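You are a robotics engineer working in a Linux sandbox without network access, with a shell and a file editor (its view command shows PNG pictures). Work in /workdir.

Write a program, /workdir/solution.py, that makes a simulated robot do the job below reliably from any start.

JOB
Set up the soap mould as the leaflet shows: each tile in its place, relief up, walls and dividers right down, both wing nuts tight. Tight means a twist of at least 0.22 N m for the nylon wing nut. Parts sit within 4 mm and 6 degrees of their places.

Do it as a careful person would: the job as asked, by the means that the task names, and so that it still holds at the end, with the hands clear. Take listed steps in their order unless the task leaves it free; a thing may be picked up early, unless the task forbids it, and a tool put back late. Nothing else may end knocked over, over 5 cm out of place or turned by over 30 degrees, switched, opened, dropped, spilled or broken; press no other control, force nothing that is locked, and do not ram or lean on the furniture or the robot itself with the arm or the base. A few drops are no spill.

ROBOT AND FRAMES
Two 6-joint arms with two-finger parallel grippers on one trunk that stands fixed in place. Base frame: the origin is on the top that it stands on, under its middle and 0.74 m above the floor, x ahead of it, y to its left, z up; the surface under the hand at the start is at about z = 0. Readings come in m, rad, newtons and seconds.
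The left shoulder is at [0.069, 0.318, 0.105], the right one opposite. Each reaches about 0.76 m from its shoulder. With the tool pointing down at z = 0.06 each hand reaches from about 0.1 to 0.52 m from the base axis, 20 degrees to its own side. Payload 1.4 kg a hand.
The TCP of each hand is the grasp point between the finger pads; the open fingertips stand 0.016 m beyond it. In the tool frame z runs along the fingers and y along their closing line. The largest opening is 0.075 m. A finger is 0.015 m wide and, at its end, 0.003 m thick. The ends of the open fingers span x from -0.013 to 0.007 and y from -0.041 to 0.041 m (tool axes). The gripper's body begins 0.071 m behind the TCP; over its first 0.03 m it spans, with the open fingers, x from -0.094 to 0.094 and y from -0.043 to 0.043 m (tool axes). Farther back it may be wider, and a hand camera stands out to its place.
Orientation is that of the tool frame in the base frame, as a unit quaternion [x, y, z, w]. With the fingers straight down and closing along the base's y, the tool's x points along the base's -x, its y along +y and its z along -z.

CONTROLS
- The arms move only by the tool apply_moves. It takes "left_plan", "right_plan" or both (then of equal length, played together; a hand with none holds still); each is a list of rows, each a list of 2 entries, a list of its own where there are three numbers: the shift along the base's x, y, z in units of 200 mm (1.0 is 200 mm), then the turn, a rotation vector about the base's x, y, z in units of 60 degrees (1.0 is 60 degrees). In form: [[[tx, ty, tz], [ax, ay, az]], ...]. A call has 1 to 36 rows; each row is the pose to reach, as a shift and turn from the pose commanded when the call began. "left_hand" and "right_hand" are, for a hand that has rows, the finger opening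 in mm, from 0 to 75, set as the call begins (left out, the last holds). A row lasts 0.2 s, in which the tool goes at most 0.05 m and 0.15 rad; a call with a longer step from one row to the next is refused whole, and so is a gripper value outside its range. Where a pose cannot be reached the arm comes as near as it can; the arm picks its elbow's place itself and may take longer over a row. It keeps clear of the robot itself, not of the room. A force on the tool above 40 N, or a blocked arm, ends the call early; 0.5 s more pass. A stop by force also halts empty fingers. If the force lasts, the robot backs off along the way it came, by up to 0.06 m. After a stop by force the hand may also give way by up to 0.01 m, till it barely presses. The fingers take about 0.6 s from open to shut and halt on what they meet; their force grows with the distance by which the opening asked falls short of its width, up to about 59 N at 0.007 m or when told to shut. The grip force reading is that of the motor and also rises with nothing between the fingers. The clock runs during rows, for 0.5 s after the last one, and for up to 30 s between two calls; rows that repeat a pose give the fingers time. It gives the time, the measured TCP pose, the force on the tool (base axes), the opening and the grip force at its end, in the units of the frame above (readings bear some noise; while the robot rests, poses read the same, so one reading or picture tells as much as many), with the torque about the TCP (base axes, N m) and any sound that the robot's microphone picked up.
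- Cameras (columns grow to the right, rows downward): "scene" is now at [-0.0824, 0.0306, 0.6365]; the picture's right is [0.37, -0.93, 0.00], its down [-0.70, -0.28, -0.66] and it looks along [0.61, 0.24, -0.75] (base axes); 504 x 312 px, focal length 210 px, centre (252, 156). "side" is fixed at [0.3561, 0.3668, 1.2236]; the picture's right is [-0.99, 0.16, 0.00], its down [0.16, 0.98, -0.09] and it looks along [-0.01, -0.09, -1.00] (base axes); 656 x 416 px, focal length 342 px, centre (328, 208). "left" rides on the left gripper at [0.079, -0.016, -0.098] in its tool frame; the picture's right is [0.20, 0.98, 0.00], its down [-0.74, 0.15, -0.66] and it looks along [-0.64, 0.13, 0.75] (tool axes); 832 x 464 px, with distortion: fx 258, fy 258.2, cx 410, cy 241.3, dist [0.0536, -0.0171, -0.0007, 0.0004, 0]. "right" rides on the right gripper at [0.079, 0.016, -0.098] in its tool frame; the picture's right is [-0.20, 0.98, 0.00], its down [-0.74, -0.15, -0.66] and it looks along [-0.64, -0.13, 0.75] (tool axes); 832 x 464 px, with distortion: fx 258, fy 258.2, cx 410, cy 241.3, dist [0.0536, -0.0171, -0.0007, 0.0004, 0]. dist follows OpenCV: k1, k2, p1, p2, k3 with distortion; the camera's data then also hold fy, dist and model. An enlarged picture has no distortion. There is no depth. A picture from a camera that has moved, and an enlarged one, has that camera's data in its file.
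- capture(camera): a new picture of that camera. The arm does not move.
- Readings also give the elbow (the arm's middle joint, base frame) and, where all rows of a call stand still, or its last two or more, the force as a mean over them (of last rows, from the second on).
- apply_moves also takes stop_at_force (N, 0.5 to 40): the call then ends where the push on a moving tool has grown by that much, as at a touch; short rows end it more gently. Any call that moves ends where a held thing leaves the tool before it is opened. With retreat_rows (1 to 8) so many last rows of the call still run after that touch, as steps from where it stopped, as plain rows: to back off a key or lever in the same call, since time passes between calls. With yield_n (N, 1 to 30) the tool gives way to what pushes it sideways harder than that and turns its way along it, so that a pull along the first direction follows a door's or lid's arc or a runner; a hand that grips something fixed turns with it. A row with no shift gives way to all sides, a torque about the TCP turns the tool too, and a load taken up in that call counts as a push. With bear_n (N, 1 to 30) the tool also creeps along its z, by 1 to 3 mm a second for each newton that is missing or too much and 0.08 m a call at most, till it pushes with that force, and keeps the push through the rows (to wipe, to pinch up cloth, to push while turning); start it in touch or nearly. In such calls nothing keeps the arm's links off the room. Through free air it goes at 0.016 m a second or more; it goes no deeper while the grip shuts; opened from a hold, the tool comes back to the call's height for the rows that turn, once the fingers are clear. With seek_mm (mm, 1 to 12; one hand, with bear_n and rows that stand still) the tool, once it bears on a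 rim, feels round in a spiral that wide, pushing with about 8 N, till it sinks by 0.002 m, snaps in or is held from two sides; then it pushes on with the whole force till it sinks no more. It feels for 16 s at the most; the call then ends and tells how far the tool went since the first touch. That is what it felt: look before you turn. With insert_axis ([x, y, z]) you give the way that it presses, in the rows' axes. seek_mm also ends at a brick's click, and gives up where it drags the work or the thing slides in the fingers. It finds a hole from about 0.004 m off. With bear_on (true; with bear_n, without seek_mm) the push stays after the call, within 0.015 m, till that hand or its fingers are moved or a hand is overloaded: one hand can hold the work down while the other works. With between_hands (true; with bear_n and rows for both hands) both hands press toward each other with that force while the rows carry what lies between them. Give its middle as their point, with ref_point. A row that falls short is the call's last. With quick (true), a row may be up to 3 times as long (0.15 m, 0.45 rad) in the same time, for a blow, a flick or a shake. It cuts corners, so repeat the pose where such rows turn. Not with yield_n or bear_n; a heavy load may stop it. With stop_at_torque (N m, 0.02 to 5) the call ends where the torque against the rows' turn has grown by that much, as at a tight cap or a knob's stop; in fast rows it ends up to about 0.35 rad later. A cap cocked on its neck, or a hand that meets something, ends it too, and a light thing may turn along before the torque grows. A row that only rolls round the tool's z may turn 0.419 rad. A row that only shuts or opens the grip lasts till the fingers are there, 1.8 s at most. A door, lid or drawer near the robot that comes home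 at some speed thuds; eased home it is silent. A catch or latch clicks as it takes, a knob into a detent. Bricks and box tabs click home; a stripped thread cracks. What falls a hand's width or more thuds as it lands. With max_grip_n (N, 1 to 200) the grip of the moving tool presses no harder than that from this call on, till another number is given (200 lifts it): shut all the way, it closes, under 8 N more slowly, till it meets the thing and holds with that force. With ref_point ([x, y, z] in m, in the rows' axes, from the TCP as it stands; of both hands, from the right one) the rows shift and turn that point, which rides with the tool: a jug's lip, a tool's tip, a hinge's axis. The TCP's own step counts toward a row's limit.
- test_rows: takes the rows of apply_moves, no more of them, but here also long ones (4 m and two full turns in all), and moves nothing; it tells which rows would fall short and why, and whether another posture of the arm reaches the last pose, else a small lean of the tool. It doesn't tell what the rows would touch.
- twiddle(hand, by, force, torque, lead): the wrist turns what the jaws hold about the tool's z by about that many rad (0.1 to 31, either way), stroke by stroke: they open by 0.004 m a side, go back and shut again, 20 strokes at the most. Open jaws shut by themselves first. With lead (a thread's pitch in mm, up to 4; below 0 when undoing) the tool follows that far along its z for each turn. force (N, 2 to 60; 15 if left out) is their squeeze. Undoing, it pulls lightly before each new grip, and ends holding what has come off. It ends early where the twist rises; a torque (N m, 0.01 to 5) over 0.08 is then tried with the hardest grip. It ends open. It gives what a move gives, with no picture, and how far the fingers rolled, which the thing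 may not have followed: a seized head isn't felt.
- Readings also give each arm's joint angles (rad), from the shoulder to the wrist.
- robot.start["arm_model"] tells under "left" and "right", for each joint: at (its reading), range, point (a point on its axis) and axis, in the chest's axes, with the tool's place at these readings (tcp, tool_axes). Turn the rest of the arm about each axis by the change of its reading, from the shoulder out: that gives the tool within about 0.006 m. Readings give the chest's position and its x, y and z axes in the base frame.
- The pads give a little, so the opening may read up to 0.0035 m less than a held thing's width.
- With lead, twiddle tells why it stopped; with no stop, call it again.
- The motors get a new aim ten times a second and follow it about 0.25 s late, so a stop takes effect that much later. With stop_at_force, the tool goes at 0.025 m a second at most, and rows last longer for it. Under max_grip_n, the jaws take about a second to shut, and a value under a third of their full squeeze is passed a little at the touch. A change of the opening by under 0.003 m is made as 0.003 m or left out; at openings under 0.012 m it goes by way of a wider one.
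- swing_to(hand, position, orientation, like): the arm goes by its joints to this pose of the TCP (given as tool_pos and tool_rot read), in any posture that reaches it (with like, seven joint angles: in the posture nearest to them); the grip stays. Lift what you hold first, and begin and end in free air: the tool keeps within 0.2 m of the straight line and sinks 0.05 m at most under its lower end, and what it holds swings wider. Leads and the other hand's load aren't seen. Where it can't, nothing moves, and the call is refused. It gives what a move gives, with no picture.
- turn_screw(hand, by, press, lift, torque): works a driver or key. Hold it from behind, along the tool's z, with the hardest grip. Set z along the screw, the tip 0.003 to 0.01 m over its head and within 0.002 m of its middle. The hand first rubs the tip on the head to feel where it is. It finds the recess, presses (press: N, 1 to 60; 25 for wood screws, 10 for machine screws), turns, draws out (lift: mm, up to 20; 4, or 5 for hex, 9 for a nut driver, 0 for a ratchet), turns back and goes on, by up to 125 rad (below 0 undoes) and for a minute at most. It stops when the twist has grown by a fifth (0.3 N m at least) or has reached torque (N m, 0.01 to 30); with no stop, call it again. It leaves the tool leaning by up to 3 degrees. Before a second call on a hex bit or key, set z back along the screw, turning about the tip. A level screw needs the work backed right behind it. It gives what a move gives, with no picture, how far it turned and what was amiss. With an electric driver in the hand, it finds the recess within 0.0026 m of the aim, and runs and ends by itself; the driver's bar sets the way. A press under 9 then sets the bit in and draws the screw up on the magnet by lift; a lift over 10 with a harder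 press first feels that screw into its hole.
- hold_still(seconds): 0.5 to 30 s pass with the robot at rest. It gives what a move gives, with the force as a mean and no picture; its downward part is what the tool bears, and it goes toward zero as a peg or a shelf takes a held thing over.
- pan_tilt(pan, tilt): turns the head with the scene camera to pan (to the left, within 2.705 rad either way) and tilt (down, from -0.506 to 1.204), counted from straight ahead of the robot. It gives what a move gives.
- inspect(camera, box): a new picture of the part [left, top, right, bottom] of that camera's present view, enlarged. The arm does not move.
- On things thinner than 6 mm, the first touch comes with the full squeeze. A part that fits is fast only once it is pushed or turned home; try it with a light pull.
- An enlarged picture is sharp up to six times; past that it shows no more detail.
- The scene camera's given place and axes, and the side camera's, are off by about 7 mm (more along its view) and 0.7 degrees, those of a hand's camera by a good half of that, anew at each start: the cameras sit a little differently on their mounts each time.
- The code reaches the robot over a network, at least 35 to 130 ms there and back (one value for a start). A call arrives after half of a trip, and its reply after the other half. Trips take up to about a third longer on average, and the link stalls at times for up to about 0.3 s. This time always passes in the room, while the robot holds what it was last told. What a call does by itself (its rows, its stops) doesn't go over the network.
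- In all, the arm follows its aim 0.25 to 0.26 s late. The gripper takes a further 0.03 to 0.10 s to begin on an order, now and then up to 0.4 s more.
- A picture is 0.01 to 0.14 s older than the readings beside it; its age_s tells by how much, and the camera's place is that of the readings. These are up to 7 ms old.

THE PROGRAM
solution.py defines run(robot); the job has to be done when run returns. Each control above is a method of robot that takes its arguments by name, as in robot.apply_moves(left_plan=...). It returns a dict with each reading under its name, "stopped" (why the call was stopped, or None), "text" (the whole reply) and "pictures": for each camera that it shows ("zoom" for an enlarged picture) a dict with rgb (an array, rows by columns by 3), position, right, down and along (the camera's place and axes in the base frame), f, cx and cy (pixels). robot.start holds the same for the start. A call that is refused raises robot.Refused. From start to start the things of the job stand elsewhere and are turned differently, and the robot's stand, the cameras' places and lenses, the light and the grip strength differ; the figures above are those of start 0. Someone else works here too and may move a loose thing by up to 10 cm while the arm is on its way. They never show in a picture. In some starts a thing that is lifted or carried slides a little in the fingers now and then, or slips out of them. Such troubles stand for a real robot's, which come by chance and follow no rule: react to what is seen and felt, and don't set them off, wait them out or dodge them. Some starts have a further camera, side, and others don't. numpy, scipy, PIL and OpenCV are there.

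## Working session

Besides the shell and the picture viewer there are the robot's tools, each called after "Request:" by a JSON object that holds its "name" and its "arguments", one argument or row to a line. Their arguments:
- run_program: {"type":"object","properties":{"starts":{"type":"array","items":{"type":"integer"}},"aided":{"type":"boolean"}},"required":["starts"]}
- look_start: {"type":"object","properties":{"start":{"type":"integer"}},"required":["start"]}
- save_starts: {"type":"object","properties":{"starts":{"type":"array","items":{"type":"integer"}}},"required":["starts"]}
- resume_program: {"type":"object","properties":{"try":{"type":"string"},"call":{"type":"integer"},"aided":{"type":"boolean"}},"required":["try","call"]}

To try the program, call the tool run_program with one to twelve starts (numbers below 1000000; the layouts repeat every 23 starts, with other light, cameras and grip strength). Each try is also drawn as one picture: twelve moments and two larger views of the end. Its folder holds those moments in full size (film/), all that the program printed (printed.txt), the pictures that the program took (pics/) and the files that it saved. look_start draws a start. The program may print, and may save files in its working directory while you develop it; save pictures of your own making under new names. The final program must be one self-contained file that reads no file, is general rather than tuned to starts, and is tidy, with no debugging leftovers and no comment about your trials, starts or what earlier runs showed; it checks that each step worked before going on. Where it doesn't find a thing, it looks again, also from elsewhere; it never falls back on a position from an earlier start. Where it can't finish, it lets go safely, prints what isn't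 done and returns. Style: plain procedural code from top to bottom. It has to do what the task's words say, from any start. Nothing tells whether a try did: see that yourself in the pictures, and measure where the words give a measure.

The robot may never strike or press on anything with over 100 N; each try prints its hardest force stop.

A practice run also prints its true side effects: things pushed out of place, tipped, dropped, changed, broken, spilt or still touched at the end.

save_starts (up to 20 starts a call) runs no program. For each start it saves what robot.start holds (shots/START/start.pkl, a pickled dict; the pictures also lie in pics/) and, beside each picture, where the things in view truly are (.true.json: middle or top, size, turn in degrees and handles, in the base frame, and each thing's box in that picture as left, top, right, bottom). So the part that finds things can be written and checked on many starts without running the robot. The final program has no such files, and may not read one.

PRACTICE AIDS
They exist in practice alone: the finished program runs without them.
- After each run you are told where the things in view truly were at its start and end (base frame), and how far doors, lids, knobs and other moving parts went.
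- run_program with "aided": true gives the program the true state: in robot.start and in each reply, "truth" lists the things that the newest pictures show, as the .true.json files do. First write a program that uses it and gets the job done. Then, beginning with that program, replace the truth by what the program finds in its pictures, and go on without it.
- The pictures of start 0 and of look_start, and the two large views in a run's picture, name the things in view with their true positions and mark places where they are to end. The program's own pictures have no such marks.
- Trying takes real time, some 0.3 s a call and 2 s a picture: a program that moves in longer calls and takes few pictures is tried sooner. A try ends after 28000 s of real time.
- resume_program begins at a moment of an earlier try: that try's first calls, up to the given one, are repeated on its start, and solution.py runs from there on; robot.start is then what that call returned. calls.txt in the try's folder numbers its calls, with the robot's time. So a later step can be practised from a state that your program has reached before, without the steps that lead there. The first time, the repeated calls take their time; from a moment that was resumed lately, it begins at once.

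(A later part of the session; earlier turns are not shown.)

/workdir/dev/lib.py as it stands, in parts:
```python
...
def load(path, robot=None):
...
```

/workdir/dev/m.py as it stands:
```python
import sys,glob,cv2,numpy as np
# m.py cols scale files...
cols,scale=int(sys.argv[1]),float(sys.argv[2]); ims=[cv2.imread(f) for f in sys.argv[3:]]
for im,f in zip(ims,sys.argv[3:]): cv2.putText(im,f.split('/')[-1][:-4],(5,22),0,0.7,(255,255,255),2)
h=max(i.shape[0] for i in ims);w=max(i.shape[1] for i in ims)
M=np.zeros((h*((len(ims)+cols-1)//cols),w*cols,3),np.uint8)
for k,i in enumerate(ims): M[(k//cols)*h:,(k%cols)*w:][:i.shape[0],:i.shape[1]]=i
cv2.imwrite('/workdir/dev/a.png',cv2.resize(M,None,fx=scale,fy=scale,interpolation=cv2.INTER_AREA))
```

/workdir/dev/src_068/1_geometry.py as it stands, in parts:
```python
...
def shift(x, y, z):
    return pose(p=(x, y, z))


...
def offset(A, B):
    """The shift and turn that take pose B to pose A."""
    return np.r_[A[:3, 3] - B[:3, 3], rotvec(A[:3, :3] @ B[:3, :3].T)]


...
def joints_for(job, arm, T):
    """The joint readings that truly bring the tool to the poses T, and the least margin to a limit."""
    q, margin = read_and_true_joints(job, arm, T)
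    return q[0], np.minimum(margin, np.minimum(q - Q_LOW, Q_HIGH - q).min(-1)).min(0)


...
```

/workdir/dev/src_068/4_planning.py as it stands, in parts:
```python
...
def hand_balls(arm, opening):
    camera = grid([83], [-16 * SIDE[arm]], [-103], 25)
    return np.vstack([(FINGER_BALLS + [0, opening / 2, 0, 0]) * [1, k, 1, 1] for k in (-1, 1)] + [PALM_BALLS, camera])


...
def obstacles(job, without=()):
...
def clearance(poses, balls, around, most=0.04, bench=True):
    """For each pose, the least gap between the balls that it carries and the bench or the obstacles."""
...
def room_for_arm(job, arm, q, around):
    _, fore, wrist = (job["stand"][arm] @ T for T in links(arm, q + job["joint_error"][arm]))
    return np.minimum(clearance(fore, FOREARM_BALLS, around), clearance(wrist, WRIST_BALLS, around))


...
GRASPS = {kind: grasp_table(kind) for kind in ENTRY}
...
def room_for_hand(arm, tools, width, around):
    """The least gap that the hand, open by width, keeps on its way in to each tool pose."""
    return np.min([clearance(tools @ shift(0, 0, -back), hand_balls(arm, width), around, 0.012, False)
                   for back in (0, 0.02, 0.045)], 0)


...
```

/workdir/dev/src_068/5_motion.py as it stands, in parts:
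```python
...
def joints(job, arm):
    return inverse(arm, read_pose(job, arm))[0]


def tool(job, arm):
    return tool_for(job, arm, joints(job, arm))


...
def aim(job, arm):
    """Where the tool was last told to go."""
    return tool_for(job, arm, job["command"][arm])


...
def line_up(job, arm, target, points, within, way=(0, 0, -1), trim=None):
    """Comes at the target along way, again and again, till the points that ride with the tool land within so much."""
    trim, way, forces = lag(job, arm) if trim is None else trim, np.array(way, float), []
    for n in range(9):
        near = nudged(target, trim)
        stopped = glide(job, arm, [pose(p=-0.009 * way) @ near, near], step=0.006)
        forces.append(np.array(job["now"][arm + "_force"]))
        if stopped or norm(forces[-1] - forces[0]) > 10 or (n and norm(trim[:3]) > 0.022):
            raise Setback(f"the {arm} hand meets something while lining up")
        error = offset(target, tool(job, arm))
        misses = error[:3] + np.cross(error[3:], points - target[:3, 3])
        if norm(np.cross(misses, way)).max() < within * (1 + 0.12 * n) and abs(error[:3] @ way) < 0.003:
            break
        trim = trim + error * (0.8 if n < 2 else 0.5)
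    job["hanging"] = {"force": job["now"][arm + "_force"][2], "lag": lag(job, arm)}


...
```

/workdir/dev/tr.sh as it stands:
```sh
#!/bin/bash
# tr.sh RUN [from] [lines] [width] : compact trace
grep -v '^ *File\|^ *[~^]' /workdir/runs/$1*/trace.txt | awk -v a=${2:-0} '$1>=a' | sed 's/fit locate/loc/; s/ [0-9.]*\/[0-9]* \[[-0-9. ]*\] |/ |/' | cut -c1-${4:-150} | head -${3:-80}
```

Request:
{"name": "run_program", "arguments": {
  "starts": [184,183,164,168,143,144]
}}

```text
start 184: the program ran to its end; ended at 1652 s after 948 calls; force stops 0; side effects: none; picture: runs/068_start184/film.png
truly, at the start (base frame, m): mould base middle [0.321, 0.231, 0.047], turned -87.0 degrees; flower tile middle [0.439, -0.014, 0.007], turned -93.0 degrees; sun tile middle [0.609, -0.058, 0.007], turned -65.0 degrees; leaf tile middle [0.464, -0.178, 0.007], turned -37.0 degrees; leaf tile middle [0.515, 0.02, 0.007], turned 0.0 degrees; sun tile middle [0.315, -0.1, 0.007], turned 68.0 degrees; flower tile middle [0.701, -0.074, 0.007], turned -86.0 degrees; long divider middle [0.358, 0.537, 0.03], turned 7.0 degrees; side wall middle [0.364, 0.433, 0.025], turned -3.0 degrees; end block middle [0.217, -0.037, 0.025], turned -50.0 degrees; short divider middle [0.283, 0.576, 0.03], turned 7.0 degrees; clamp cleat middle [0.222, 0.73, 0.012], turned 141.0 degrees; side wall middle [0.338, 0.481, 0.025], turned 1.0 degrees; end block middle [0.346, -0.297, 0.025], turned -26.0 degrees; short divider middle [0.422, 0.593, 0.03], turned 7.0 degrees; clamp cleat middle [0.444, 0.707, 0.012], turned 11.0 degrees
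truly, at the end (base frame, m): mould base middle [0.321, 0.231, 0.047], turned -87.0 degrees; flower tile middle [0.351, 0.16, 0.025], turned -87.0 degrees; sun tile middle [0.347, 0.232, 0.025], turned -87.0 degrees; leaf tile middle [0.298, 0.157, 0.025], turned 93.0 degrees; leaf tile middle [0.344, 0.305, 0.025], turned 93.0 degrees; sun tile middle [0.294, 0.23, 0.025], turned 93.0 degrees; flower tile middle [0.291, 0.303, 0.025], turned -87.0 degrees; long divider middle [0.322, 0.231, 0.043], turned 92.0 degrees; side wall middle [0.38, 0.233, 0.043], turned -87.0 degrees; end block middle [0.315, 0.354, 0.043], turned 93.0 degrees; short divider middle [0.323, 0.194, 0.043], turned 3.0 degrees; clamp cleat middle [0.326, 0.108, 0.07], turned 93.0 degrees; side wall middle [0.263, 0.228, 0.043], turned 92.0 degrees; end block middle [0.326, 0.109, 0.043], turned -87.0 degrees; short divider middle [0.32, 0.266, 0.043], turned 3.0 degrees; clamp cleat middle [0.316, 0.354, 0.07], turned -87.0 degrees
The mould is set up.

start 183: the program ran to its end; ended at 1589 s after 936 calls; force stops 0; side effects: none; picture: runs/068_start183/film.png
truly, at the start (base frame, m): mould base middle [0.289, 0.016, 0.047], turned -175.0 degrees; flower tile middle [0.313, -0.158, 0.007], turned -130.0 degrees; sun tile middle [0.527, -0.254, 0.007], turned -26.0 degrees; leaf tile middle [0.339, -0.344, 0.007], turned 0.0 degrees; leaf tile middle [0.476, -0.132, 0.007], turned -111.0 degrees; sun tile middle [0.299, -0.247, 0.007], turned 15.0 degrees; flower tile middle [0.631, -0.262, 0.007], turned -24.0 degrees; long divider middle [0.359, 0.329, 0.03], turned 4.0 degrees; side wall middle [0.322, 0.168, 0.025], turned 3.0 degrees; end block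 middle [0.291, -0.534, 0.025], turned 128.0 degrees; short divider middle [0.286, 0.372, 0.03], turned 4.0 degrees; clamp cleat middle [0.273, 0.494, 0.012], turned -83.0 degrees; side wall middle [0.293, 0.249, 0.025], turned 16.0 degrees; end block middle [0.441, -0.51, 0.025], turned 61.0 degrees; short divider middle [0.426, 0.381, 0.03], turned 4.0 degrees; clamp cleat middle [0.483, 0.456, 0.012], turned -82.0 degrees
truly, at the end (base frame, m): mould base middle [0.289, 0.016, 0.047], turned -174.0 degrees; flower tile middle [0.219, -0.018, 0.025], turned -174.0 degrees; sun tile middle [0.286, 0.042, 0.025], turned 6.0 degrees; leaf tile middle [0.214, 0.035, 0.025], turned 6.0 degrees; leaf tile middle [0.364, -0.004, 0.025], turned -174.0 degrees; sun tile middle [0.291, -0.011, 0.025], turned 6.0 degrees; flower tile middle [0.359, 0.049, 0.025], turned 6.0 degrees; long divider middle [0.289, 0.014, 0.043], turned 6.0 degrees; side wall middle [0.283, 0.074, 0.043], turned 6.0 degrees; end block middle [0.411, 0.027, 0.043], turned 6.0 degrees; short divider middle [0.252, 0.011, 0.043], turned -84.0 degrees; clamp cleat middle [0.166, 0.003, 0.07], turned -174.0 degrees; side wall middle [0.294, -0.043, 0.043], turned -174.0 degrees; end block middle [0.167, 0.003, 0.043], turned -174.0 degrees; short divider middle [0.325, 0.017, 0.043], turned -84.0 degrees; clamp cleat middle [0.411, 0.027, 0.07], turned -174.0 degrees
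Setback: the fingers shut to 13.0 mm on the nut
The mould is set up.

start 164: the program ran to its end; ended at 1759 s after 1011 calls; force stops 0; side effects: none; picture: runs/068_start164/film.png
truly, at the start (base frame, m): mould base middle [0.27, 0.163, 0.047], turned -2.0 degrees; flower tile middle [0.385, 0.013, 0.007], turned 0.0 degrees; sun tile middle [0.489, -0.07, 0.007], turned 13.0 degrees; leaf tile middle [0.332, -0.167, 0.007], turned 36.0 degrees; leaf tile middle [0.506, 0.082, 0.007], turned -15.0 degrees; sun tile middle [0.389, -0.069, 0.007], turned 62.0 degrees; flower tile middle [0.667, -0.067, 0.007], turned 150.0 degrees; long divider middle [0.368, 0.52, 0.03], turned 2.0 degrees; side wall middle [0.37, 0.38, 0.025], turned -3.0 degrees; end block middle [0.244, 0.009, 0.025], turned 165.0 degrees; short divider middle [0.297, 0.565, 0.03], turned 2.0 degrees; clamp cleat middle [0.297, 0.75, 0.012], turned -1.0 degrees; side wall middle [0.326, 0.464, 0.025], turned 6.0 degrees; end block middle [0.485, -0.313, 0.025], turned -98.0 degrees; short divider middle [0.436, 0.571, 0.03], turned 2.0 degrees; clamp cleat middle [0.439, 0.705, 0.012], turned -109.0 degrees
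truly, at the end (base frame, m): mould base middle [0.27, 0.163, 0.047], turned -2.0 degrees; flower tile middle [0.197, 0.139, 0.025], turned -2.0 degrees; sun tile middle [0.27, 0.137, 0.025], turned -2.0 degrees; leaf tile middle [0.343, 0.135, 0.025], turned 178.0 degrees; leaf tile middle [0.198, 0.192, 0.025], turned -2.0 degrees; sun tile middle [0.271, 0.19, 0.025], turned -1.0 degrees; flower tile middle [0.344, 0.188, 0.025], turned 178.0 degrees; long divider middle [0.271, 0.162, 0.043], turned -2.0 degrees; side wall middle [0.269, 0.105, 0.043], turned 178.0 degrees; end block middle [0.394, 0.159, 0.043], turned -1.0 degrees; short divider middle [0.307, 0.161, 0.043], turned 89.0 degrees; clamp cleat middle [0.393, 0.159, 0.07], turned 178.0 degrees; side wall middle [0.271, 0.222, 0.043], turned -2.0 degrees; end block middle [0.147, 0.166, 0.043], turned 178.0 degrees; short divider middle [0.234, 0.163, 0.043], turned -91.0 degrees; clamp cleat middle [0.148, 0.167, 0.07], turned -1.0 degrees
Setback: the leaf is not where it was seen
Setback: the left hand meets something while lining up
The mould is set up.

start 168: the program ran to its end; ended at 1646 s after 999 calls; force stops 0; side effects: none; picture: runs/068_start168/film.png
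truly, at the start (base frame, m): mould base middle [0.225, -0.017, 0.047], turned 179.0 degrees; flower tile middle [0.405, -0.161, 0.007], turned -20.0 degrees; sun tile middle [0.637, -0.268, 0.007], turned 113.0 degrees; leaf tile middle [0.271, -0.242, 0.007], turned 112.0 degrees; leaf tile middle [0.506, -0.121, 0.007], turned 15.0 degrees; sun tile middle [0.498, -0.266, 0.007], turned -1.0 degrees; flower tile middle [0.474, -0.352, 0.007], turned 111.0 degrees; long divider middle [0.327, 0.328, 0.03], turned -8.0 degrees; side wall middle [0.313, 0.186, 0.025], turned 8.0 degrees; end block middle [0.229, -0.368, 0.025], turned -167.0 degrees; short divider middle [0.264, 0.385, 0.03], turned -8.0 degrees; clamp cleat middle [0.383, 0.471, 0.012], turned 80.0 degrees; side wall middle [0.426, 0.254, 0.025], turned 1.0 degrees; end block middle [0.164, -0.199, 0.025], turned 30.0 degrees; short divider middle [0.403, 0.366, 0.03], turned -8.0 degrees; clamp cleat middle [0.518, 0.45, 0.012], turned -175.0 degrees
truly, at the end (base frame, m): mould base middle [0.225, -0.017, 0.047], turned 179.0 degrees; flower tile middle [0.152, -0.043, 0.025], turned -1.0 degrees; sun tile middle [0.224, -0.044, 0.025], turned 179.0 degrees; leaf tile middle [0.152, 0.01, 0.025], turned 179.0 degrees; leaf tile middle [0.298, -0.045, 0.025], turned -1.0 degrees; sun tile middle [0.225, 0.009, 0.025], turned -1.0 degrees; flower tile middle [0.299, 0.008, 0.025], turned 179.0 degrees; long divider middle [0.224, -0.018, 0.043], turned -1.0 degrees; side wall middle [0.225, 0.041, 0.043], turned -1.0 degrees; end block middle [0.347, -0.019, 0.043], turned -1.0 degrees; short divider middle [0.188, -0.018, 0.043], turned -91.0 degrees; clamp cleat middle [0.103, -0.015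, 0.07], turned -1.0 degrees; side wall middle [0.224, -0.076, 0.043], turned 179.0 degrees; end block middle [0.102, -0.015, 0.043], turned 179.0 degrees; short divider middle [0.261, -0.019, 0.043], turned -91.0 degrees; clamp cleat middle [0.347, -0.02, 0.07], turned -1.0 degrees
Setback: the sun is not where it was seen
The mould is set up.

start 143: the program ran to its end; ended at 1642 s after 935 calls; force stops 0; side effects: none; picture: runs/068_start143/film.png
truly, at the start (base frame, m): mould base middle [0.339, 0.239, 0.047], turned -88.0 degrees; flower tile middle [0.48, 0.088, 0.007], turned 0.0 degrees; sun tile middle [0.53, -0.058, 0.007], turned -11.0 degrees; leaf tile middle [0.3, -0.191, 0.007], turned -31.0 degrees; leaf tile middle [0.515, 0.02, 0.007], turned 0.0 degrees; sun tile middle [0.401, 0.016, 0.007], turned 19.0 degrees; flower tile middle [0.508, -0.146, 0.007], turned 16.0 degrees; long divider middle [0.425, 0.521, 0.03], turned 2.0 degrees; side wall middle [0.424, 0.437, 0.025], turned 0.0 degrees; end block middle [0.303, -0.062, 0.025], turned 142.0 degrees; short divider middle [0.354, 0.567, 0.03], turned 2.0 degrees; clamp cleat middle [0.32, 0.657, 0.012], turned -97.0 degrees; side wall middle [0.38, 0.47, 0.025], turned 0.0 degrees; end block middle [0.521, -0.281, 0.025], turned -135.0 degrees; short divider middle [0.494, 0.571, 0.03], turned 2.0 degrees; clamp cleat middle [0.495, 0.63, 0.012], turned -90.0 degrees
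truly, at the end (base frame, m): mould base middle [0.338, 0.238, 0.047], turned -88.0 degrees; flower tile middle [0.31, 0.311, 0.025], turned 92.0 degrees; sun tile middle [0.312, 0.237, 0.025], turned -88.0 degrees; leaf tile middle [0.314, 0.165, 0.025], turned -88.0 degrees; leaf tile middle [0.363, 0.312, 0.025], turned 92.0 degrees; sun tile middle [0.365, 0.239, 0.025], turned 92.0 degrees; flower tile middle [0.367, 0.167, 0.025], turned -88.0 degrees; long divider middle [0.34, 0.238, 0.043], turned -88.0 degrees; side wall middle [0.397, 0.24, 0.043], turned -88.0 degrees; end block middle [0.343, 0.115, 0.043], turned -88.0 degrees; short divider middle [0.34, 0.202, 0.043], turned 2.0 degrees; clamp cleat middle [0.334, 0.36, 0.07], turned -88.0 degrees; side wall middle [0.28, 0.236, 0.043], turned 92.0 degrees; end block middle [0.335, 0.362, 0.043], turned 92.0 degrees; short divider middle [0.339, 0.274, 0.043], turned 2.0 degrees; clamp cleat middle [0.343, 0.115, 0.07], turned -88.0 degrees
The mould is set up.

start 144: the program ran to its end; ended at 1694 s after 958 calls; force stops 0; side effects: none; picture: runs/068_start144/film.png
truly, at the start (base frame, m): mould base middle [0.253, -0.042, 0.047], turned -11.0 degrees; flower tile middle [0.274, -0.223, 0.007], turned -180.0 degrees; sun tile middle [0.554, -0.277, 0.007], turned 138.0 degrees; leaf tile middle [0.381, -0.351, 0.007], turned 76.0 degrees; leaf tile middle [0.476, -0.175, 0.007], turned 84.0 degrees; sun tile middle [0.386, -0.255, 0.007], turned 21.0 degrees; flower tile middle [0.534, -0.396, 0.007], turned 98.0 degrees; long divider middle [0.342, 0.311, 0.03], turned 0.0 degrees; side wall middle [0.393, 0.159, 0.025], turned -17.0 degrees; end block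 middle [0.337, -0.472, 0.025], turned 166.0 degrees; short divider middle [0.272, 0.359, 0.03], turned 0.0 degrees; clamp cleat middle [0.372, 0.502, 0.012], turned -37.0 degrees; side wall middle [0.342, 0.252, 0.025], turned 4.0 degrees; end block middle [0.23, -0.33, 0.025], turned 66.0 degrees; short divider middle [0.412, 0.359, 0.03], turned 0.0 degrees; clamp cleat middle [0.517, 0.422, 0.012], turned -7.0 degrees
truly, at the end (base frame, m): mould base middle [0.253, -0.041, 0.047], turned -11.0 degrees; flower tile middle [0.176, -0.053, 0.025], turned 169.0 degrees; sun tile middle [0.248, -0.067, 0.025], turned 169.0 degrees; leaf tile middle [0.186, -0.002, 0.025], turned -11.0 degrees; leaf tile middle [0.319, -0.081, 0.025], turned -11.0 degrees; sun tile middle [0.258, -0.015, 0.025], turned -11.0 degrees; flower tile middle [0.33, -0.03, 0.025], turned 169.0 degrees; long divider middle [0.252, -0.042, 0.043], turned -11.0 degrees; side wall middle [0.241, -0.099, 0.043], turned 169.0 degrees; end block middle [0.374, -0.065, 0.043], turned -11.0 degrees; short divider middle [0.216, -0.035, 0.043], turned -101.0 degrees; clamp cleat middle [0.132, -0.018, 0.07], turned 169.0 degrees; side wall middle [0.264, 0.016, 0.043], turned -11.0 degrees; end block middle [0.132, -0.018, 0.043], turned 169.0 degrees; short divider middle [0.288, -0.049, 0.043], turned -101.0 degrees; clamp cleat middle [0.373, -0.066, 0.07], turned 168.0 degrees
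Setback: the block is not where it was seen
Setback: the fingers do not get around the cleat
The mould is set up.
```

```bash
cd /workdir; for r in runs/068_*; do echo "== $r: $(tail -1 $r/printed.txt | cut -c1-150) $(tail -1 $r/trace.txt)"; grep '!!!!\|slide' $r/trace.txt | cut -c1-140 | head -12; done
```

```text
== runs/068_start143: The mould is set up. 935 end real=1295
== runs/068_start144: The mould is set up. 958 end real=1358
288 !!!! the block is not where it was seen
504 !!!! the fingers do not get around the cleat
== runs/068_start164: The mould is set up. 1011 end real=1407
185 !!!! the leaf is not where it was seen
220 plan_move flower 2 right gNone slide cost 3.0 [-135 36 0]
258 !!!! the left hand meets something while lining up
== runs/068_start168: The mould is set up. 999 end real=1391
119 !!!! the sun is not where it was seen
223 plan_move sun 2 right gNone slide cost 2.4 [-121 -69 0]
== runs/068_start183: The mould is set up. 936 end real=1340
192 plan_move flower 1 right gNone slide cost 1.7 [-121 -69 0]
757 !!!! the fingers shut to 13.0 mm on the nut
== runs/068_start184: The mould is set up. 948 end real=1285
206 plan_move flower 2 right gNone slide cost 4.4 [-140 0 0]
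```

```bash
cd /workdir; dev/tr.sh 068_start144 490 40 170 | grep -v 'marks\|out_of\|fit guess\|find_group'; echo; dev/tr.sh 068_start164 245 28 170 | grep -v 'marks\|out_of\|fit guess\|find_group'; echo; dev/tr.sh 068_start183 735 45 170 | grep -v 'marks\|out_of\|fit guess\|find_group'
```

```text
490 set_jaws left 48.0 -> 48.4 0.0 at [131.9 -9.9 88.5] F[0 1 0] lag[0 0 0]
493 loc x2 left | cleat 2 0.60/273 [0.6 0.4 0.2 -0.4 0.3 0. ]
493 misfit cleat [1.1 0.6] [0.6 0.5 0. -0.3 0.2 0.1]
493 ==== next_move t=782 real=681 placed=14 615MB
493 plan_move cleat 1 left g49 seat cost 3.5 [373 -59 58]
496 fit sight x1 left | cleat 1 0.77/233 [-0.2 0.3 0. 0.1 0. 0.1]
499 line_up [-0.5 0.8 0. 0.2 0.2 -0.1] F[-1 -1 0] lag[-1 3 -7]
500 reach [2. 0.8 1.9 0.3 0. -0.1] F[-1 0 0] lag[-3 2 -9] q[-1.4 7.6 11.5 11. 21.1 12.4]
501 reach [-0.4 0.4 -2.2 0.3 0.4 -0.1] F[3 -2 1] lag[-3 1 -7] q[-1.4 7.6 11.7 10.9 21.1 12.4]
502 reach [-1.5 0.5 -4.2 -0.3 0.5 0.2] F[-2 -1 0] lag[-1 1 -3] q[-1.5 7.6 11.8 10.9 21. 12.4]
503 reach [-0.5 0. -5.6 -0.2 0.2 0.1] F[1 0 0] lag[-1 1 3] q[-1.5 7.6 11.8 10.8 21. 12.4]
504 reach [-1.7 0.6 -5.2 -0.3 0.5 0.1] F[0 0 -1] lag[1 0 8] q[-1.5 7.6 11.8 10.8 21. 12.4]
504 !!!! the fingers do not get around the cleat
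504 ==== take_stock t=802 real=689 placed=14 615MB
517 survey 2 views cleat 1:0.96[519 428 0]
517 best_guess cleat 1 head 5 1.00 [518 428 0] up[0. 0. 100.] yaw 173 1s
521 best_guess cleat 1 left 7 0.67 [519 427 0] up[0. 0. 100.] yaw -7 4s
521 misfit cleat [510.9 -57.7] [-48.4 -506.8 -57.9 -0.1 0.2 4. ]
521 ==== next_move t=825 real=712 placed=14 615MB
521 plan_move cleat 1 left g33 seat cost 4.1 [372 -59 58]
523 fit sight x1 left | cleat 1 0.74/196 [-0.2 0.9 0. 0. 0. 0. ]
525 line_up [-0.1 -0.2 1.5 -0.1 0.1 0. ] F[2 0 1] lag[-2 0 -9]
526 reach [0.5 -0.4 0.1 0. 0. 0. ] F[0 0 0] lag[-2 1 -9] q[-1.7 7.9 10.9 11.8 19.3 12.4]
527 set_jaws left 0.0 -> 29.3 58.0 at [515.5 404.4 30.6] F[-1 -1 1] lag[-2 1 -8]
533 loc x1 left | cleat 1 0.79/331 [-0.1 0. -0.5 0. 0.1 0.1]
533 misfit cleat [1.8 47.7] [0.9 -1.4 47.2 -0.3 0.6 0.1]
536 line_up [-0.4 0. -2.5 0.4 0.4 -0.1] F[2 -2 0] lag[0 -1 5]
538 lower [0.8 0.4 0. -0.2 -0.2 0. ] z 107.9 F[-1 1 0] lag[0 -1 1]
538 misfit cleat [1. 20.3] [-0.8 -0.4 20.1 0.2 0.3 0. ]
539 lower [0.2 0.1 -4. 0.2 0.2 0. ] z 88.0 F[4 -2 2] lag[0 -1 5]
539 misfit cleat [0.3 0.2] [-0.1 -0.2 0. -0.1 -0.3 0. ]
545 lower [0.1 0.2 1.7 -0.5 -0.4 0. ] z 87.7 F[-1 1 3] lag[0 -1 -8]
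545 misfit cleat [0.3 0.6] [-0.3 0. -0.1 0.4 0.5 0. ]
547 set_jaws left 48.0 -> 48.2 0.0 at [378.8 -34.6 88.2] F[-1 1 0] lag[0 0 1]

245 survey 2 views flower 2:0.94[562 -14 0]
245 best_guess flower 2 head 7 0.94 [560 -13 1] up[0. 2. 100.] yaw 151 1s
249 best_guess flower 2 right 7 0.86 [562 -13 0] up[0. 0. 100.] yaw 150 2s
249 misfit flower [315.2 -17.4] [-210.4 208.8 -17.6 -0.1 0.2 -29. ]

741 survey 2 views nut 1:0.87[368 204 7]
741 best_guess nut 1 head 11 1.00 [367 204 7] up[-4. 100. -1.] yaw 171 1s
745 best_guess nut 1 left 12 1.00 [367 206 11] up[2. 88. -47.] yaw 166 2s
745 ==== next_move t=1206 real=1051 placed=16 599MB
745 plan_move nut 1 left g33 bench cost 7.4 [219 474 7]
747 fit sight x1 left | nut 1 0.82/135 [0. -0.7 -0.1 -0.7 -5.1 3.8]
753 line_up [0.5 -0.2 -0.8 -0.3 0. 0.4] F[1 -1 1] lag[-1 -1 -1]
756 lower [1.2 -1.1 5.5 -0.3 -0.6 0.2] z 20.2 F[0 -1 9] lag[-3 2 -14]
757 set_jaws left 0.0 -> 13.0 50.7 at [370.8 221.6 19.4] F[-1 0 6] lag[-2 1 -14]
757 !!!! the fingers shut to 13.0 mm on the nut
757 ==== take_stock t=1231 real=1062 placed=16 599MB
770 survey 2 views nut 1:0.87[363 184 0]
770 best_guess nut 1 head 11 1.00 [363 183 0] up[-2. -7. 100.] yaw 56 1s
774 best_guess nut 1 left 11 1.00 [363 183 0] up[-1. -4. 100.] yaw 57 2s
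774 ==== next_move t=1260 real=1083 placed=16 599MB
774 plan_move nut 1 left g94 seat cost 1.8 [164 6 88]
776 fit sight x1 left | nut 1 0.93/129 [-0.3 0. 0. 0. -0.1 0.7]
779 line_up [0.2 -0.1 1.3 -0.1 0.1 -0.1] F[-1 0 1] lag[-1 0 -6]
780 reach [0.8 -0.7 -0.2 -0.1 0. 0.2] F[1 0 1] lag[-2 1 -6] q[3.7 2.6 19.5 7.2 15.2 -1.8]
781 set_jaws left 0.0 -> 36.7 49.9 at [363.5 183.5 23.9] F[0 1 4] lag[-2 1 -6]
786 loc x1 left | nut 1 0.87/166 [0.8 0.2 -1.4 0.2 -1.2 1.3]
786 misfit nut [1.9 23.8] [-1.6 0.3 23.7 -0.4 0.2 -1.3]
790 line_up [0.4 -0.3 1.5 -0.3 -0.3 0.2] F[0 -1 0] lag[0 1 -5]
791 lower [0.3 0.8 6.7 -0.1 -0.3 0.2] z 115.3 F[0 -1 7] lag[0 0 -11]
794 loc x1 left | nut 1 0.89/161 [-0.3 0. 0.2 0.7 -1.2 0.5]
794 misfit nut [1.2 5.4] [-0.6 0.3 5.1 -1.6 0.4 -0.8]
795 scrub z 110.1 F[0 1 1] lag[-1 0 -6]
798 lower [-0.2 0.1 1.2 -0.8 -0.4 -0.4] z 109.8 F[0 2 3] lag[0 0 -11]
801 loc x1 left | nut 1 0.93/164 [-0.6 -0.1 0.2 0.3 -2.2 -0.1]
801 misfit nut [1.6 0.1] [0.2 -1.4 -0.5 -3.2 0.4 -0.3]
803 set_jaws left 56.0 -> 55.8 0.0 at [166.6 6. 110.5] F[0 -1 0] lag[0 0 1]
804 ==== next_move t=1302 real=1120 placed=17 599MB
804 plan_stroke left [0. 0. 0.] 20
```

```bash
cd /workdir; grep -B22 -A3 '!!!! the left' runs/068_start164/trace.txt | grep -v 'marks\|out_of\|fit guess\|find_group' | cut -c1-200; ls runs/068_start164/fit_025*
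```

```text
249 best_guess flower 2 right 7 0.86 [562 -13 0] up[0. 0. 100.] yaw 150 2s
249 misfit flower [315.2 -17.4] [-210.4 208.8 -17.6 -0.1 0.2 -29. ]
249 ==== next_move t=463 real=419 placed=5 619MB
249 plan_move flower 2 left g21 seat cost 4.8 [355 198 18]
252 fit sight x1 left 0.91/210 [0. 0. 1. 0.1 0. 0. ] | flower 2 0.95/210 [0.2 -0.2 0. 0. 0. -0.2]
258 line_up SETBACK the left hand meets something while lining up
258 !!!! the left hand meets something while lining up
258 ==== take_stock t=484 real=426 placed=5 619MB
runs/068_start164/fit_0252_sight.jpg
```

```bash
cd /workdir; grep -A28 '!!!! the left' runs/068_start164/trace.txt | grep -v 'marks\|out_of\|fit guess\|find_group' | cut -c1-200; cat > dev/q3.py <<'E'
__name__='x'
exec(open('/workdir/dev/lib.py').read())
job=load('runs/068_start164/state_0258.pkl'); arm='left'
print(tool(job,arm)[:3], offset(aim(job,arm),tool(job,arm))*1e3, job['now']['left_force'], joints(job,arm), job['command'][arm])
name='flower 2'; T=job['poses'][name]; W=T@GRASPS['flower']['tool'][21]; print(W[:3], joints_for(job,arm,W))
around=obstacles(job,[name])
print(room_for_hand(arm,W[None],0.06,around), room_for_arm(job,arm,joints_for(job,arm,W[None])[0],around), clearance(W[None],hand_balls(arm,0.06),{'clutter':job['clutter']}))
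print(offset(tool(job,arm), W@shift(0,0,-0.02))*1e3)
E
python3 dev/q3.py; python3 dev/m.py 2 0.8 runs/068_start164/fit_0252_sight.jpg runs/068_start164/fit_0245_guess_head.jpg
```

```text
258 !!!! the left hand meets something while lining up
258 ==== take_stock t=484 real=426 placed=5 619MB
271 survey 2 views flower 2:0.94[562 -14 0]
271 best_guess flower 2 head 7 0.94 [562 -13 -1] up[0. 1. 100.] yaw 151 1s
275 best_guess flower 2 right 6 0.87 [561 -13 0] up[0. 0. 100.] yaw 150 1s
275 misfit flower [314.4 -17.5] [-210. 208.4 -17.6 0.1 0.1 -28.7]
[[-0.75  0.49  0.44  0.55]
 [ 0.42  0.87 -0.25 -0.01]
 [-0.51  0.   -0.86  0.04]] [-1.23 -0.81 -4.5   1.17  6.55  0.71] [3.8, -3.0, 0.7] [0.6  0.94 0.82 0.83 1.59 0.04] [0.6  0.94 0.83 0.82 1.58 0.05]
[[-0.75  0.49  0.44  0.56]
 [ 0.43  0.87 -0.25 -0.01]
 [-0.5  -0.   -0.87  0.02]] (array([0.6 , 1.  , 0.78, 0.81, 1.58, 0.04]), np.float64(0.1756025156196624))
[0.01] [0.04] [0.]
[  2.13  -1.82   4.31  -4.85 -10.27   1.65]
```

View /workdir/dev/a.png

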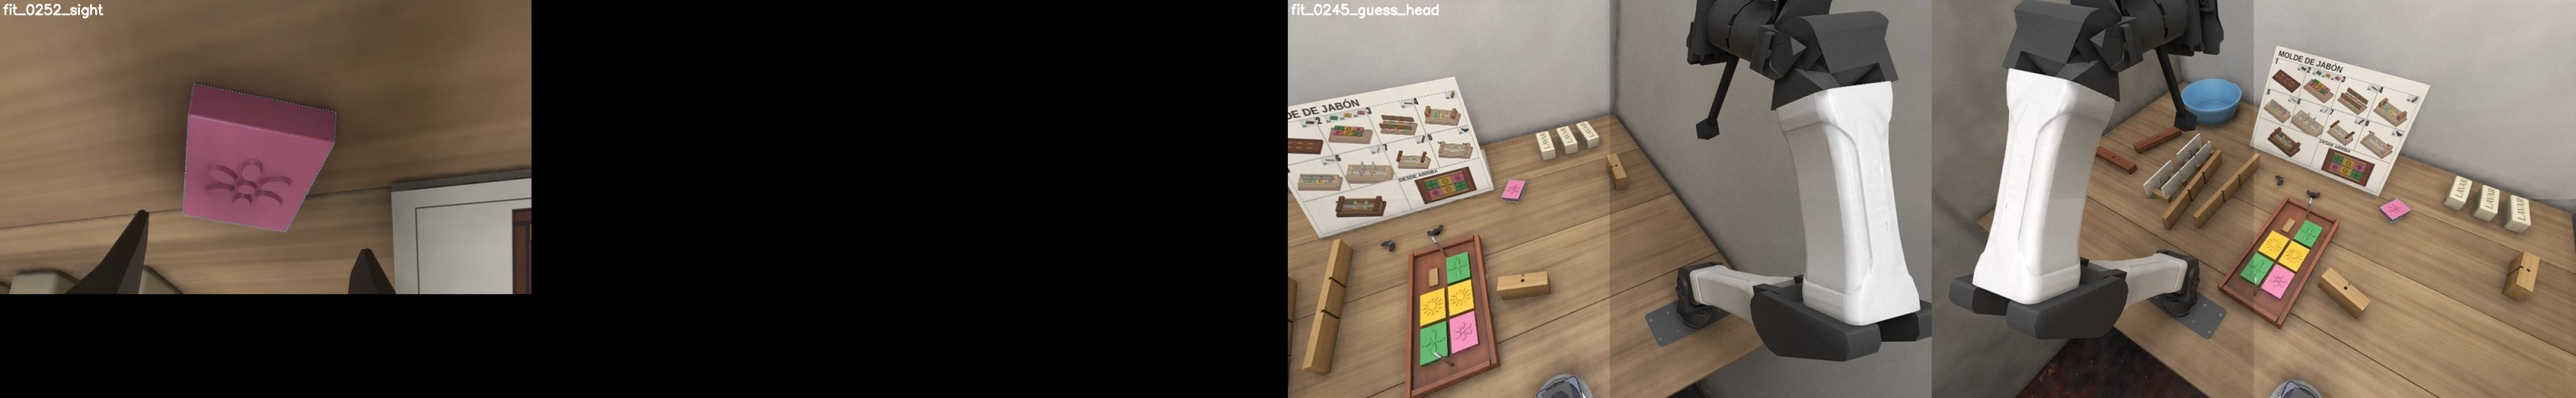

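```bash
cd /workdir; sed -i 's/norm(forces\[-1\] - forces\[0\]) > 10 /norm(forces[-1] - forces[0]) > 14 /' src/5_motion.py; grep -n 'forces\[0\]' src/5_motion.py; dev/build.sh; cat > dev/sum.sh <<'E'
#!/bin/bash
cd /workdir; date; for r in runs/$1_*; do echo "== $r: $(tail -1 $r/printed.txt | cut -c1-150) $(tail -1 $r/trace.txt)"; grep '!!!!' $r/trace.txt | cut -c1-140 | head -12; done
E
chmod +x dev/sum.sh; df -h /workdir | tail -1
```

```text
109:        if stopped or norm(forces[-1] - forces[0]) > 14 or (n and norm(trim[:3]) > 0.022):
2969 solution.py
/dev/vda        252G   15G   67G  18% /
```

Request:
{"name": "run_program", "arguments": {
  "starts": [145,146,147,148,149,150]
}}

```text
start 145: the program ran to its end; ended at 1560 s after 946 calls; force stops 0; side effects: none; picture: runs/069_start145/film.png
truly, at the start (base frame, m): mould base middle [0.225, -0.017, 0.047], turned 179.0 degrees; flower tile middle [0.405, -0.161, 0.007], turned -20.0 degrees; sun tile middle [0.637, -0.268, 0.007], turned 113.0 degrees; leaf tile middle [0.271, -0.242, 0.007], turned 112.0 degrees; leaf tile middle [0.506, -0.121, 0.007], turned 15.0 degrees; sun tile middle [0.498, -0.266, 0.007], turned -1.0 degrees; flower tile middle [0.474, -0.352, 0.007], turned 111.0 degrees; long divider middle [0.327, 0.328, 0.03], turned -8.0 degrees; side wall middle [0.313, 0.186, 0.025], turned 8.0 degrees; end block middle [0.229, -0.368, 0.025], turned -167.0 degrees; short divider middle [0.264, 0.385, 0.03], turned -8.0 degrees; clamp cleat middle [0.383, 0.471, 0.012], turned 80.0 degrees; side wall middle [0.426, 0.254, 0.025], turned 1.0 degrees; end block middle [0.164, -0.199, 0.025], turned 30.0 degrees; short divider middle [0.403, 0.366, 0.03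], turned -8.0 degrees; clamp cleat middle [0.518, 0.45, 0.012], turned -175.0 degrees
truly, at the end (base frame, m): mould base middle [0.224, -0.015, 0.047], turned 178.0 degrees; flower tile middle [0.15, -0.04, 0.025], turned -1.0 degrees; sun tile middle [0.225, 0.011, 0.025], turned -1.0 degrees; leaf tile middle [0.152, 0.013, 0.025], turned 178.0 degrees; leaf tile middle [0.296, -0.043, 0.025], turned -2.0 degrees; sun tile middle [0.223, -0.042, 0.025], turned -1.0 degrees; flower tile middle [0.298, 0.01, 0.025], turned 179.0 degrees; long divider middle [0.224, -0.016, 0.043], turned -1.0 degrees; side wall middle [0.225, 0.043, 0.043], turned -1.0 degrees; end block middle [0.346, -0.018, 0.043], turned -2.0 degrees; short divider middle [0.187, -0.015, 0.043], turned -91.0 degrees; clamp cleat middle [0.102, -0.013, 0.07], turned -1.0 degrees; side wall middle [0.223, -0.074, 0.043], turned 179.0 degrees; end block middle [0.102, -0.012, 0.043], turned 179.0 degrees; short divider middle [0.26, -0.017, 0.043], turned -91.0 degrees; clamp cleat middle [0.346, -0.019, 0.07], turned -2.0 degrees
The mould is set up.

start 146: the program ran to its end; ended at 1801 s after 1081 calls; force stops 0; side effects: none; picture: runs/069_start146/film.png
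truly, at the start (base frame, m): mould base middle [0.27, -0.026, 0.047], turned 169.0 degrees; flower tile middle [0.5, -0.128, 0.007], turned 20.0 degrees; sun tile middle [0.433, -0.261, 0.007], turned 100.0 degrees; leaf tile middle [0.384, -0.486, 0.007], turned -8.0 degrees; leaf tile middle [0.515, -0.28, 0.007], turned 0.0 degrees; sun tile middle [0.46, -0.363, 0.007], turned 11.0 degrees; flower tile middle [0.539, -0.45, 0.007], turned 36.0 degrees; long divider middle [0.343, 0.234, 0.03], turned 0.0 degrees; side wall middle [0.373, 0.119, 0.025], turned -4.0 degrees; end block middle [0.329, -0.354, 0.025], turned 173.0 degrees; short divider middle [0.273, 0.283, 0.03], turned 0.0 degrees; clamp cleat middle [0.294, 0.44, 0.012], turned 166.0 degrees; side wall middle [0.291, 0.17, 0.025], turned -5.0 degrees; end block middle [0.202, -0.335, 0.025], turned 124.0 degrees; short divider middle [0.413, 0.282, 0.03], turned 0.0 degrees; clamp cleat middle [0.445, 0.416, 0.012], turned -156.0 degrees
truly, at the end (base frame, m): mould base middle [0.269, -0.025, 0.047], turned 168.0 degrees; flower tile middle [0.192, -0.037, 0.025], turned -12.0 degrees; sun tile middle [0.275, 0.001, 0.025], turned -12.0 degrees; leaf tile middle [0.203, 0.016, 0.025], turned -12.0 degrees; leaf tile middle [0.335, -0.066, 0.025], turned -12.0 degrees; sun tile middle [0.264, -0.052, 0.025], turned -12.0 degrees; flower tile middle [0.346, -0.014, 0.025], turned -12.0 degrees; long divider middle [0.269, -0.026, 0.043], turned -12.0 degrees; side wall middle [0.281, 0.032, 0.043], turned -12.0 degrees; end block middle [0.389, -0.05, 0.043], turned -11.0 degrees; short divider middle [0.305, -0.034, 0.043], turned -102.0 degrees; clamp cleat middle [0.15, 0.0, 0.07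], turned -12.0 degrees; side wall middle [0.257, -0.083, 0.043], turned 168.0 degrees; end block middle [0.149, 0.0, 0.043], turned 168.0 degrees; short divider middle [0.233, -0.019, 0.043], turned -102.0 degrees; clamp cleat middle [0.389, -0.05, 0.07], turned 168.0 degrees
Setback: the right hand meets something while lining up
Setback: the block slipped out of the fingers
  return _methods._mean(a, axis=axis, dtype=dtype,
  ret = um.true_divide(
The mould is set up.

start 147: the program ran to its end; ended at 1562 s after 926 calls; force stops 0; side effects: none; picture: runs/069_start147/film.png
truly, at the start (base frame, m): mould base middle [0.267, 0.027, 0.047], turned 55.0 degrees; flower tile middle [0.415, -0.18, 0.007], turned 0.0 degrees; sun tile middle [0.501, -0.266, 0.007], turned 3.0 degrees; leaf tile middle [0.279, -0.217, 0.007], turned 39.0 degrees; leaf tile middle [0.521, -0.185, 0.007], turned -7.0 degrees; sun tile middle [0.383, -0.262, 0.007], turned 38.0 degrees; flower tile middle [0.496, -0.356, 0.007], turned -37.0 degrees; long divider middle [0.353, 0.323, 0.03], turned 7.0 degrees; side wall middle [0.335, 0.231, 0.025], turned 1.0 degrees; end block middle [0.231, -0.383, 0.025], turned 45.0 degrees; short divider middle [0.278, 0.362, 0.03], turned 7.0 degrees; clamp cleat middle [0.232, 0.495, 0.012], turned -139.0 degrees; side wall middle [0.38, 0.27, 0.025], turned 0.0 degrees; end block middle [0.438, -0.539, 0.025], turned 154.0 degrees; short divider middle [0.417, 0.38, 0.03], turned 7.0 degrees; clamp cleat middle [0.469, 0.478, 0.012], turned -125.0 degrees
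truly, at the end (base frame, m): mould base middle [0.265, 0.029, 0.047], turned 55.0 degrees; flower tile middle [0.245, -0.046, 0.025], turned 55.0 degrees; sun tile middle [0.243, 0.044, 0.025], turned 55.0 degrees; leaf tile middle [0.201, -0.015, 0.025], turned 55.0 degrees; leaf tile middle [0.329, 0.074, 0.025], turned 55.0 degrees; sun tile middle [0.287, 0.014, 0.025], turned 55.0 degrees; flower tile middle [0.286, 0.104, 0.025], turned 55.0 degrees; long divider middle [0.265, 0.029, 0.043], turned 55.0 degrees; side wall middle [0.217, 0.062, 0.043], turned 55.0 degrees; end block middle [0.195, -0.071, 0.043], turned -125.0 degrees; short divider middle [0.286, 0.058, 0.043], turned -35.0 degrees; clamp cleat middle [0.336, 0.129, 0.07], turned -125.0 degrees; side wall middle [0.313, -0.005, 0.043], turned -125.0 degrees; end block middle [0.336, 0.129, 0.043], turned 55.0 degrees; short divider middle [0.244, -0.001, 0.043], turned -35.0 degrees; clamp cleat middle [0.194, -0.071, 0.07], turned -125.0 degrees
Setback: the leaf is not where it was seen
  return _methods._mean(a, axis=axis, dtype=dtype,
  ret = um.true_divide(
The mould is set up.

start 148: the program ran to its end; ended at 1450 s after 828 calls; force stops 0; side effects: none; picture: runs/069_start148/film.png
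truly, at the start (base frame, m): mould base middle [0.273, 0.107, 0.047], turned -48.0 degrees; flower tile middle [0.38, -0.132, 0.007], turned -134.0 degrees; sun tile middle [0.533, -0.169, 0.007], turned -3.0 degrees; leaf tile middle [0.443, -0.289, 0.007], turned 149.0 degrees; leaf tile middle [0.491, -0.072, 0.007], turned 29.0 degrees; sun tile middle [0.299, -0.257, 0.007], turned -14.0 degrees; flower tile middle [0.561, -0.287, 0.007], turned -88.0 degrees; long divider middle [0.356, 0.416, 0.03], turned 6.0 degrees; side wall middle [0.406, 0.318, 0.025], turned -3.0 degrees; end block middle [0.195, -0.123, 0.025], turned 119.0 degrees; short divider middle [0.282, 0.457, 0.03], turned 6.0 degrees; clamp cleat middle [0.098, 0.494, 0.012], turned 129.0 degrees; side wall middle [0.367, 0.361, 0.025], turned 2.0 degrees; end block middle [0.24, -0.381, 0.025], turned 146.0 degrees; short divider middle [0.421, 0.471, 0.03], turned 6.0 degrees; clamp cleat middle [0.454, 0.574, 0.012], turned -96.0 degrees
truly, at the end (base frame, m): mould base middle [0.274, 0.107, 0.047], turned -49.0 degrees; flower tile middle [0.342, 0.069, 0.025], turned -49.0 degrees; sun tile middle [0.294, 0.124, 0.025], turned 131.0 degrees; leaf tile middle [0.302, 0.034, 0.025], turned -49.0 degrees; leaf tile middle [0.246, 0.179, 0.025], turned 131.0 degrees; sun tile middle [0.254, 0.089, 0.025], turned -48.0 degrees; flower tile middle [0.206, 0.144, 0.025], turned -49.0 degrees; long divider middle [0.274, 0.106, 0.043], turned -48.0 degrees; side wall middle [0.23, 0.068, 0.043], turned 131.0 degrees; end block middle [0.193, 0.199, 0.043], turned 131.0 degrees; short divider middle [0.249, 0.133, 0.043], turned 42.0 degrees; clamp cleat middle [0.193, 0.198, 0.07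], turned 131.0 degrees; side wall middle [0.317, 0.145, 0.043], turned -49.0 degrees; end block middle [0.355, 0.014, 0.043], turned -49.0 degrees; short divider middle [0.298, 0.078, 0.043], turned 42.0 degrees; clamp cleat middle [0.355, 0.015, 0.07], turned -49.0 degrees
The mould is set up.

start 149: the program ran to its end; ended at 1647 s after 942 calls; force stops 0; side effects: none; picture: runs/069_start149/film.png
truly, at the start (base frame, m): mould base middle [0.337, 0.031, 0.047], turned 68.0 degrees; flower tile middle [0.301, -0.223, 0.007], turned -26.0 degrees; sun tile middle [0.69, -0.255, 0.007], turned 13.0 degrees; leaf tile middle [0.42, -0.379, 0.007], turned 134.0 degrees; leaf tile middle [0.515, -0.202, 0.007], turned 175.0 degrees; sun tile middle [0.418, -0.252, 0.007], turned 8.0 degrees; flower tile middle [0.525, -0.423, 0.007], turned -174.0 degrees; long divider middle [0.429, 0.342, 0.03], turned 20.0 degrees; side wall middle [0.347, 0.226, 0.025], turned -1.0 degrees; end block middle [0.238, -0.374, 0.025], turned 86.0 degrees; short divider middle [0.347, 0.364, 0.03], turned 20.0 degrees; clamp cleat middle [0.187, 0.414, 0.012], turned 180.0 degrees; side wall middle [0.38, 0.27, 0.025], turned 0.0 degrees; end block middle [0.416, -0.532, 0.025], turned 92.0 degrees; short divider middle [0.479, 0.411, 0.03], turned 20.0 degrees; clamp cleat middle [0.463, 0.501, 0.012], turned -82.0 degrees
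truly, at the end (base frame, m): mould base middle [0.337, 0.031, 0.047], turned 68.0 degrees; flower tile middle [0.334, -0.047, 0.025], turned 68.0 degrees; sun tile middle [0.361, 0.021, 0.025], turned 68.0 degrees; leaf tile middle [0.284, -0.026, 0.025], turned -112.0 degrees; leaf tile middle [0.389, 0.089, 0.025], turned -112.0 degrees; sun tile middle [0.312, 0.041, 0.025], turned 67.0 degrees; flower tile middle [0.34, 0.109, 0.025], turned -113.0 degrees; long divider middle [0.336, 0.03, 0.043], turned 68.0 degrees; side wall middle [0.391, 0.008, 0.043], turned -112.0 degrees; end block middle [0.29, -0.083, 0.043], turned -112.0 degrees; short divider middle [0.35, 0.064, 0.043], turned -23.0 degrees; clamp cleat middle [0.383, 0.144, 0.07], turned 67.0 degrees; side wall middle [0.282, 0.053, 0.043], turned 68.0 degrees; end block middle [0.384, 0.145, 0.043], turned 67.0 degrees; short divider middle [0.322, -0.003, 0.043], turned -22.0 degrees; clamp cleat middle [0.291, -0.083, 0.07], turned -112.0 degrees
The mould is set up.

start 150: the program ran to its end; ended at 1589 s after 927 calls; force stops 0; side effects: none; picture: runs/069_start150/film.png
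truly, at the start (base frame, m): mould base middle [0.238, -0.005, 0.047], turned 180.0 degrees; flower tile middle [0.349, -0.163, 0.007], turned 128.0 degrees; sun tile middle [0.53, -0.267, 0.007], turned -1.0 degrees; leaf tile middle [0.255, -0.319, 0.007], turned -13.0 degrees; leaf tile middle [0.462, -0.175, 0.007], turned 6.0 degrees; sun tile middle [0.256, -0.203, 0.007], turned 71.0 degrees; flower tile middle [0.615, -0.257, 0.007], turned 91.0 degrees; long divider middle [0.315, 0.323, 0.03], turned 8.0 degrees; side wall middle [0.239, 0.161, 0.025], turned -16.0 degrees; end block middle [0.256, -0.414, 0.025], turned 68.0 degrees; short divider middle [0.24, 0.361, 0.03], turned 8.0 degrees; clamp cleat middle [0.203, 0.487, 0.012], turned -85.0 degrees; side wall middle [0.354, 0.248, 0.025], turned 2.0 degrees; end block middle [0.411, -0.46, 0.025], turned 67.0 degrees; short divider middle [0.378, 0.38, 0.03], turned 8.0 degrees; clamp cleat middle [0.388, 0.474, 0.012], turned -107.0 degrees
truly, at the end (base frame, m): mould base middle [0.238, -0.005, 0.047], turned 180.0 degrees; flower tile middle [0.165, -0.031, 0.025], turned 180.0 degrees; sun tile middle [0.238, -0.032, 0.025], turned 0.0 degrees; leaf tile middle [0.165, 0.022, 0.025], turned 0.0 degrees; leaf tile middle [0.311, -0.032, 0.025], turned 0.0 degrees; sun tile middle [0.238, 0.022, 0.025], turned 0.0 degrees; flower tile middle [0.311, 0.021, 0.025], turned -180.0 degrees; long divider middle [0.238, -0.006, 0.043], turned 0.0 degrees; side wall middle [0.238, -0.064, 0.043], turned 180.0 degrees; end block middle [0.116, -0.005, 0.043], turned 179.0 degrees; short divider middle [0.201, -0.006, 0.043], turned -90.0 degrees; clamp cleat middle [0.115, -0.005, 0.07],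 turned 180.0 degrees; side wall middle [0.238, 0.054, 0.043], turned 0.0 degrees; end block middle [0.361, -0.005, 0.043], turned 0.0 degrees; short divider middle [0.274, -0.006, 0.043], turned -90.0 degrees; clamp cleat middle [0.361, -0.005, 0.07], turned 179.0 degrees
The mould is set up.
```

```bash
/workdir/dev/sum.sh 069
```

```text
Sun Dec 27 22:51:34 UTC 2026
== runs/069_start145: The mould is set up. 946 end real=1338
== runs/069_start146: The mould is set up. 1081 end real=1473
192 !!!! the right hand meets something while lining up
334 !!!! the block slipped out of the fingers
== runs/069_start147: The mould is set up. 926 end real=1259
75 !!!! the leaf is not where it was seen
== runs/069_start148: The mould is set up. 828 end real=1175
== runs/069_start149: The mould is set up. 942 end real=1316
== runs/069_start150: The mould is set up. 927 end real=1308
```

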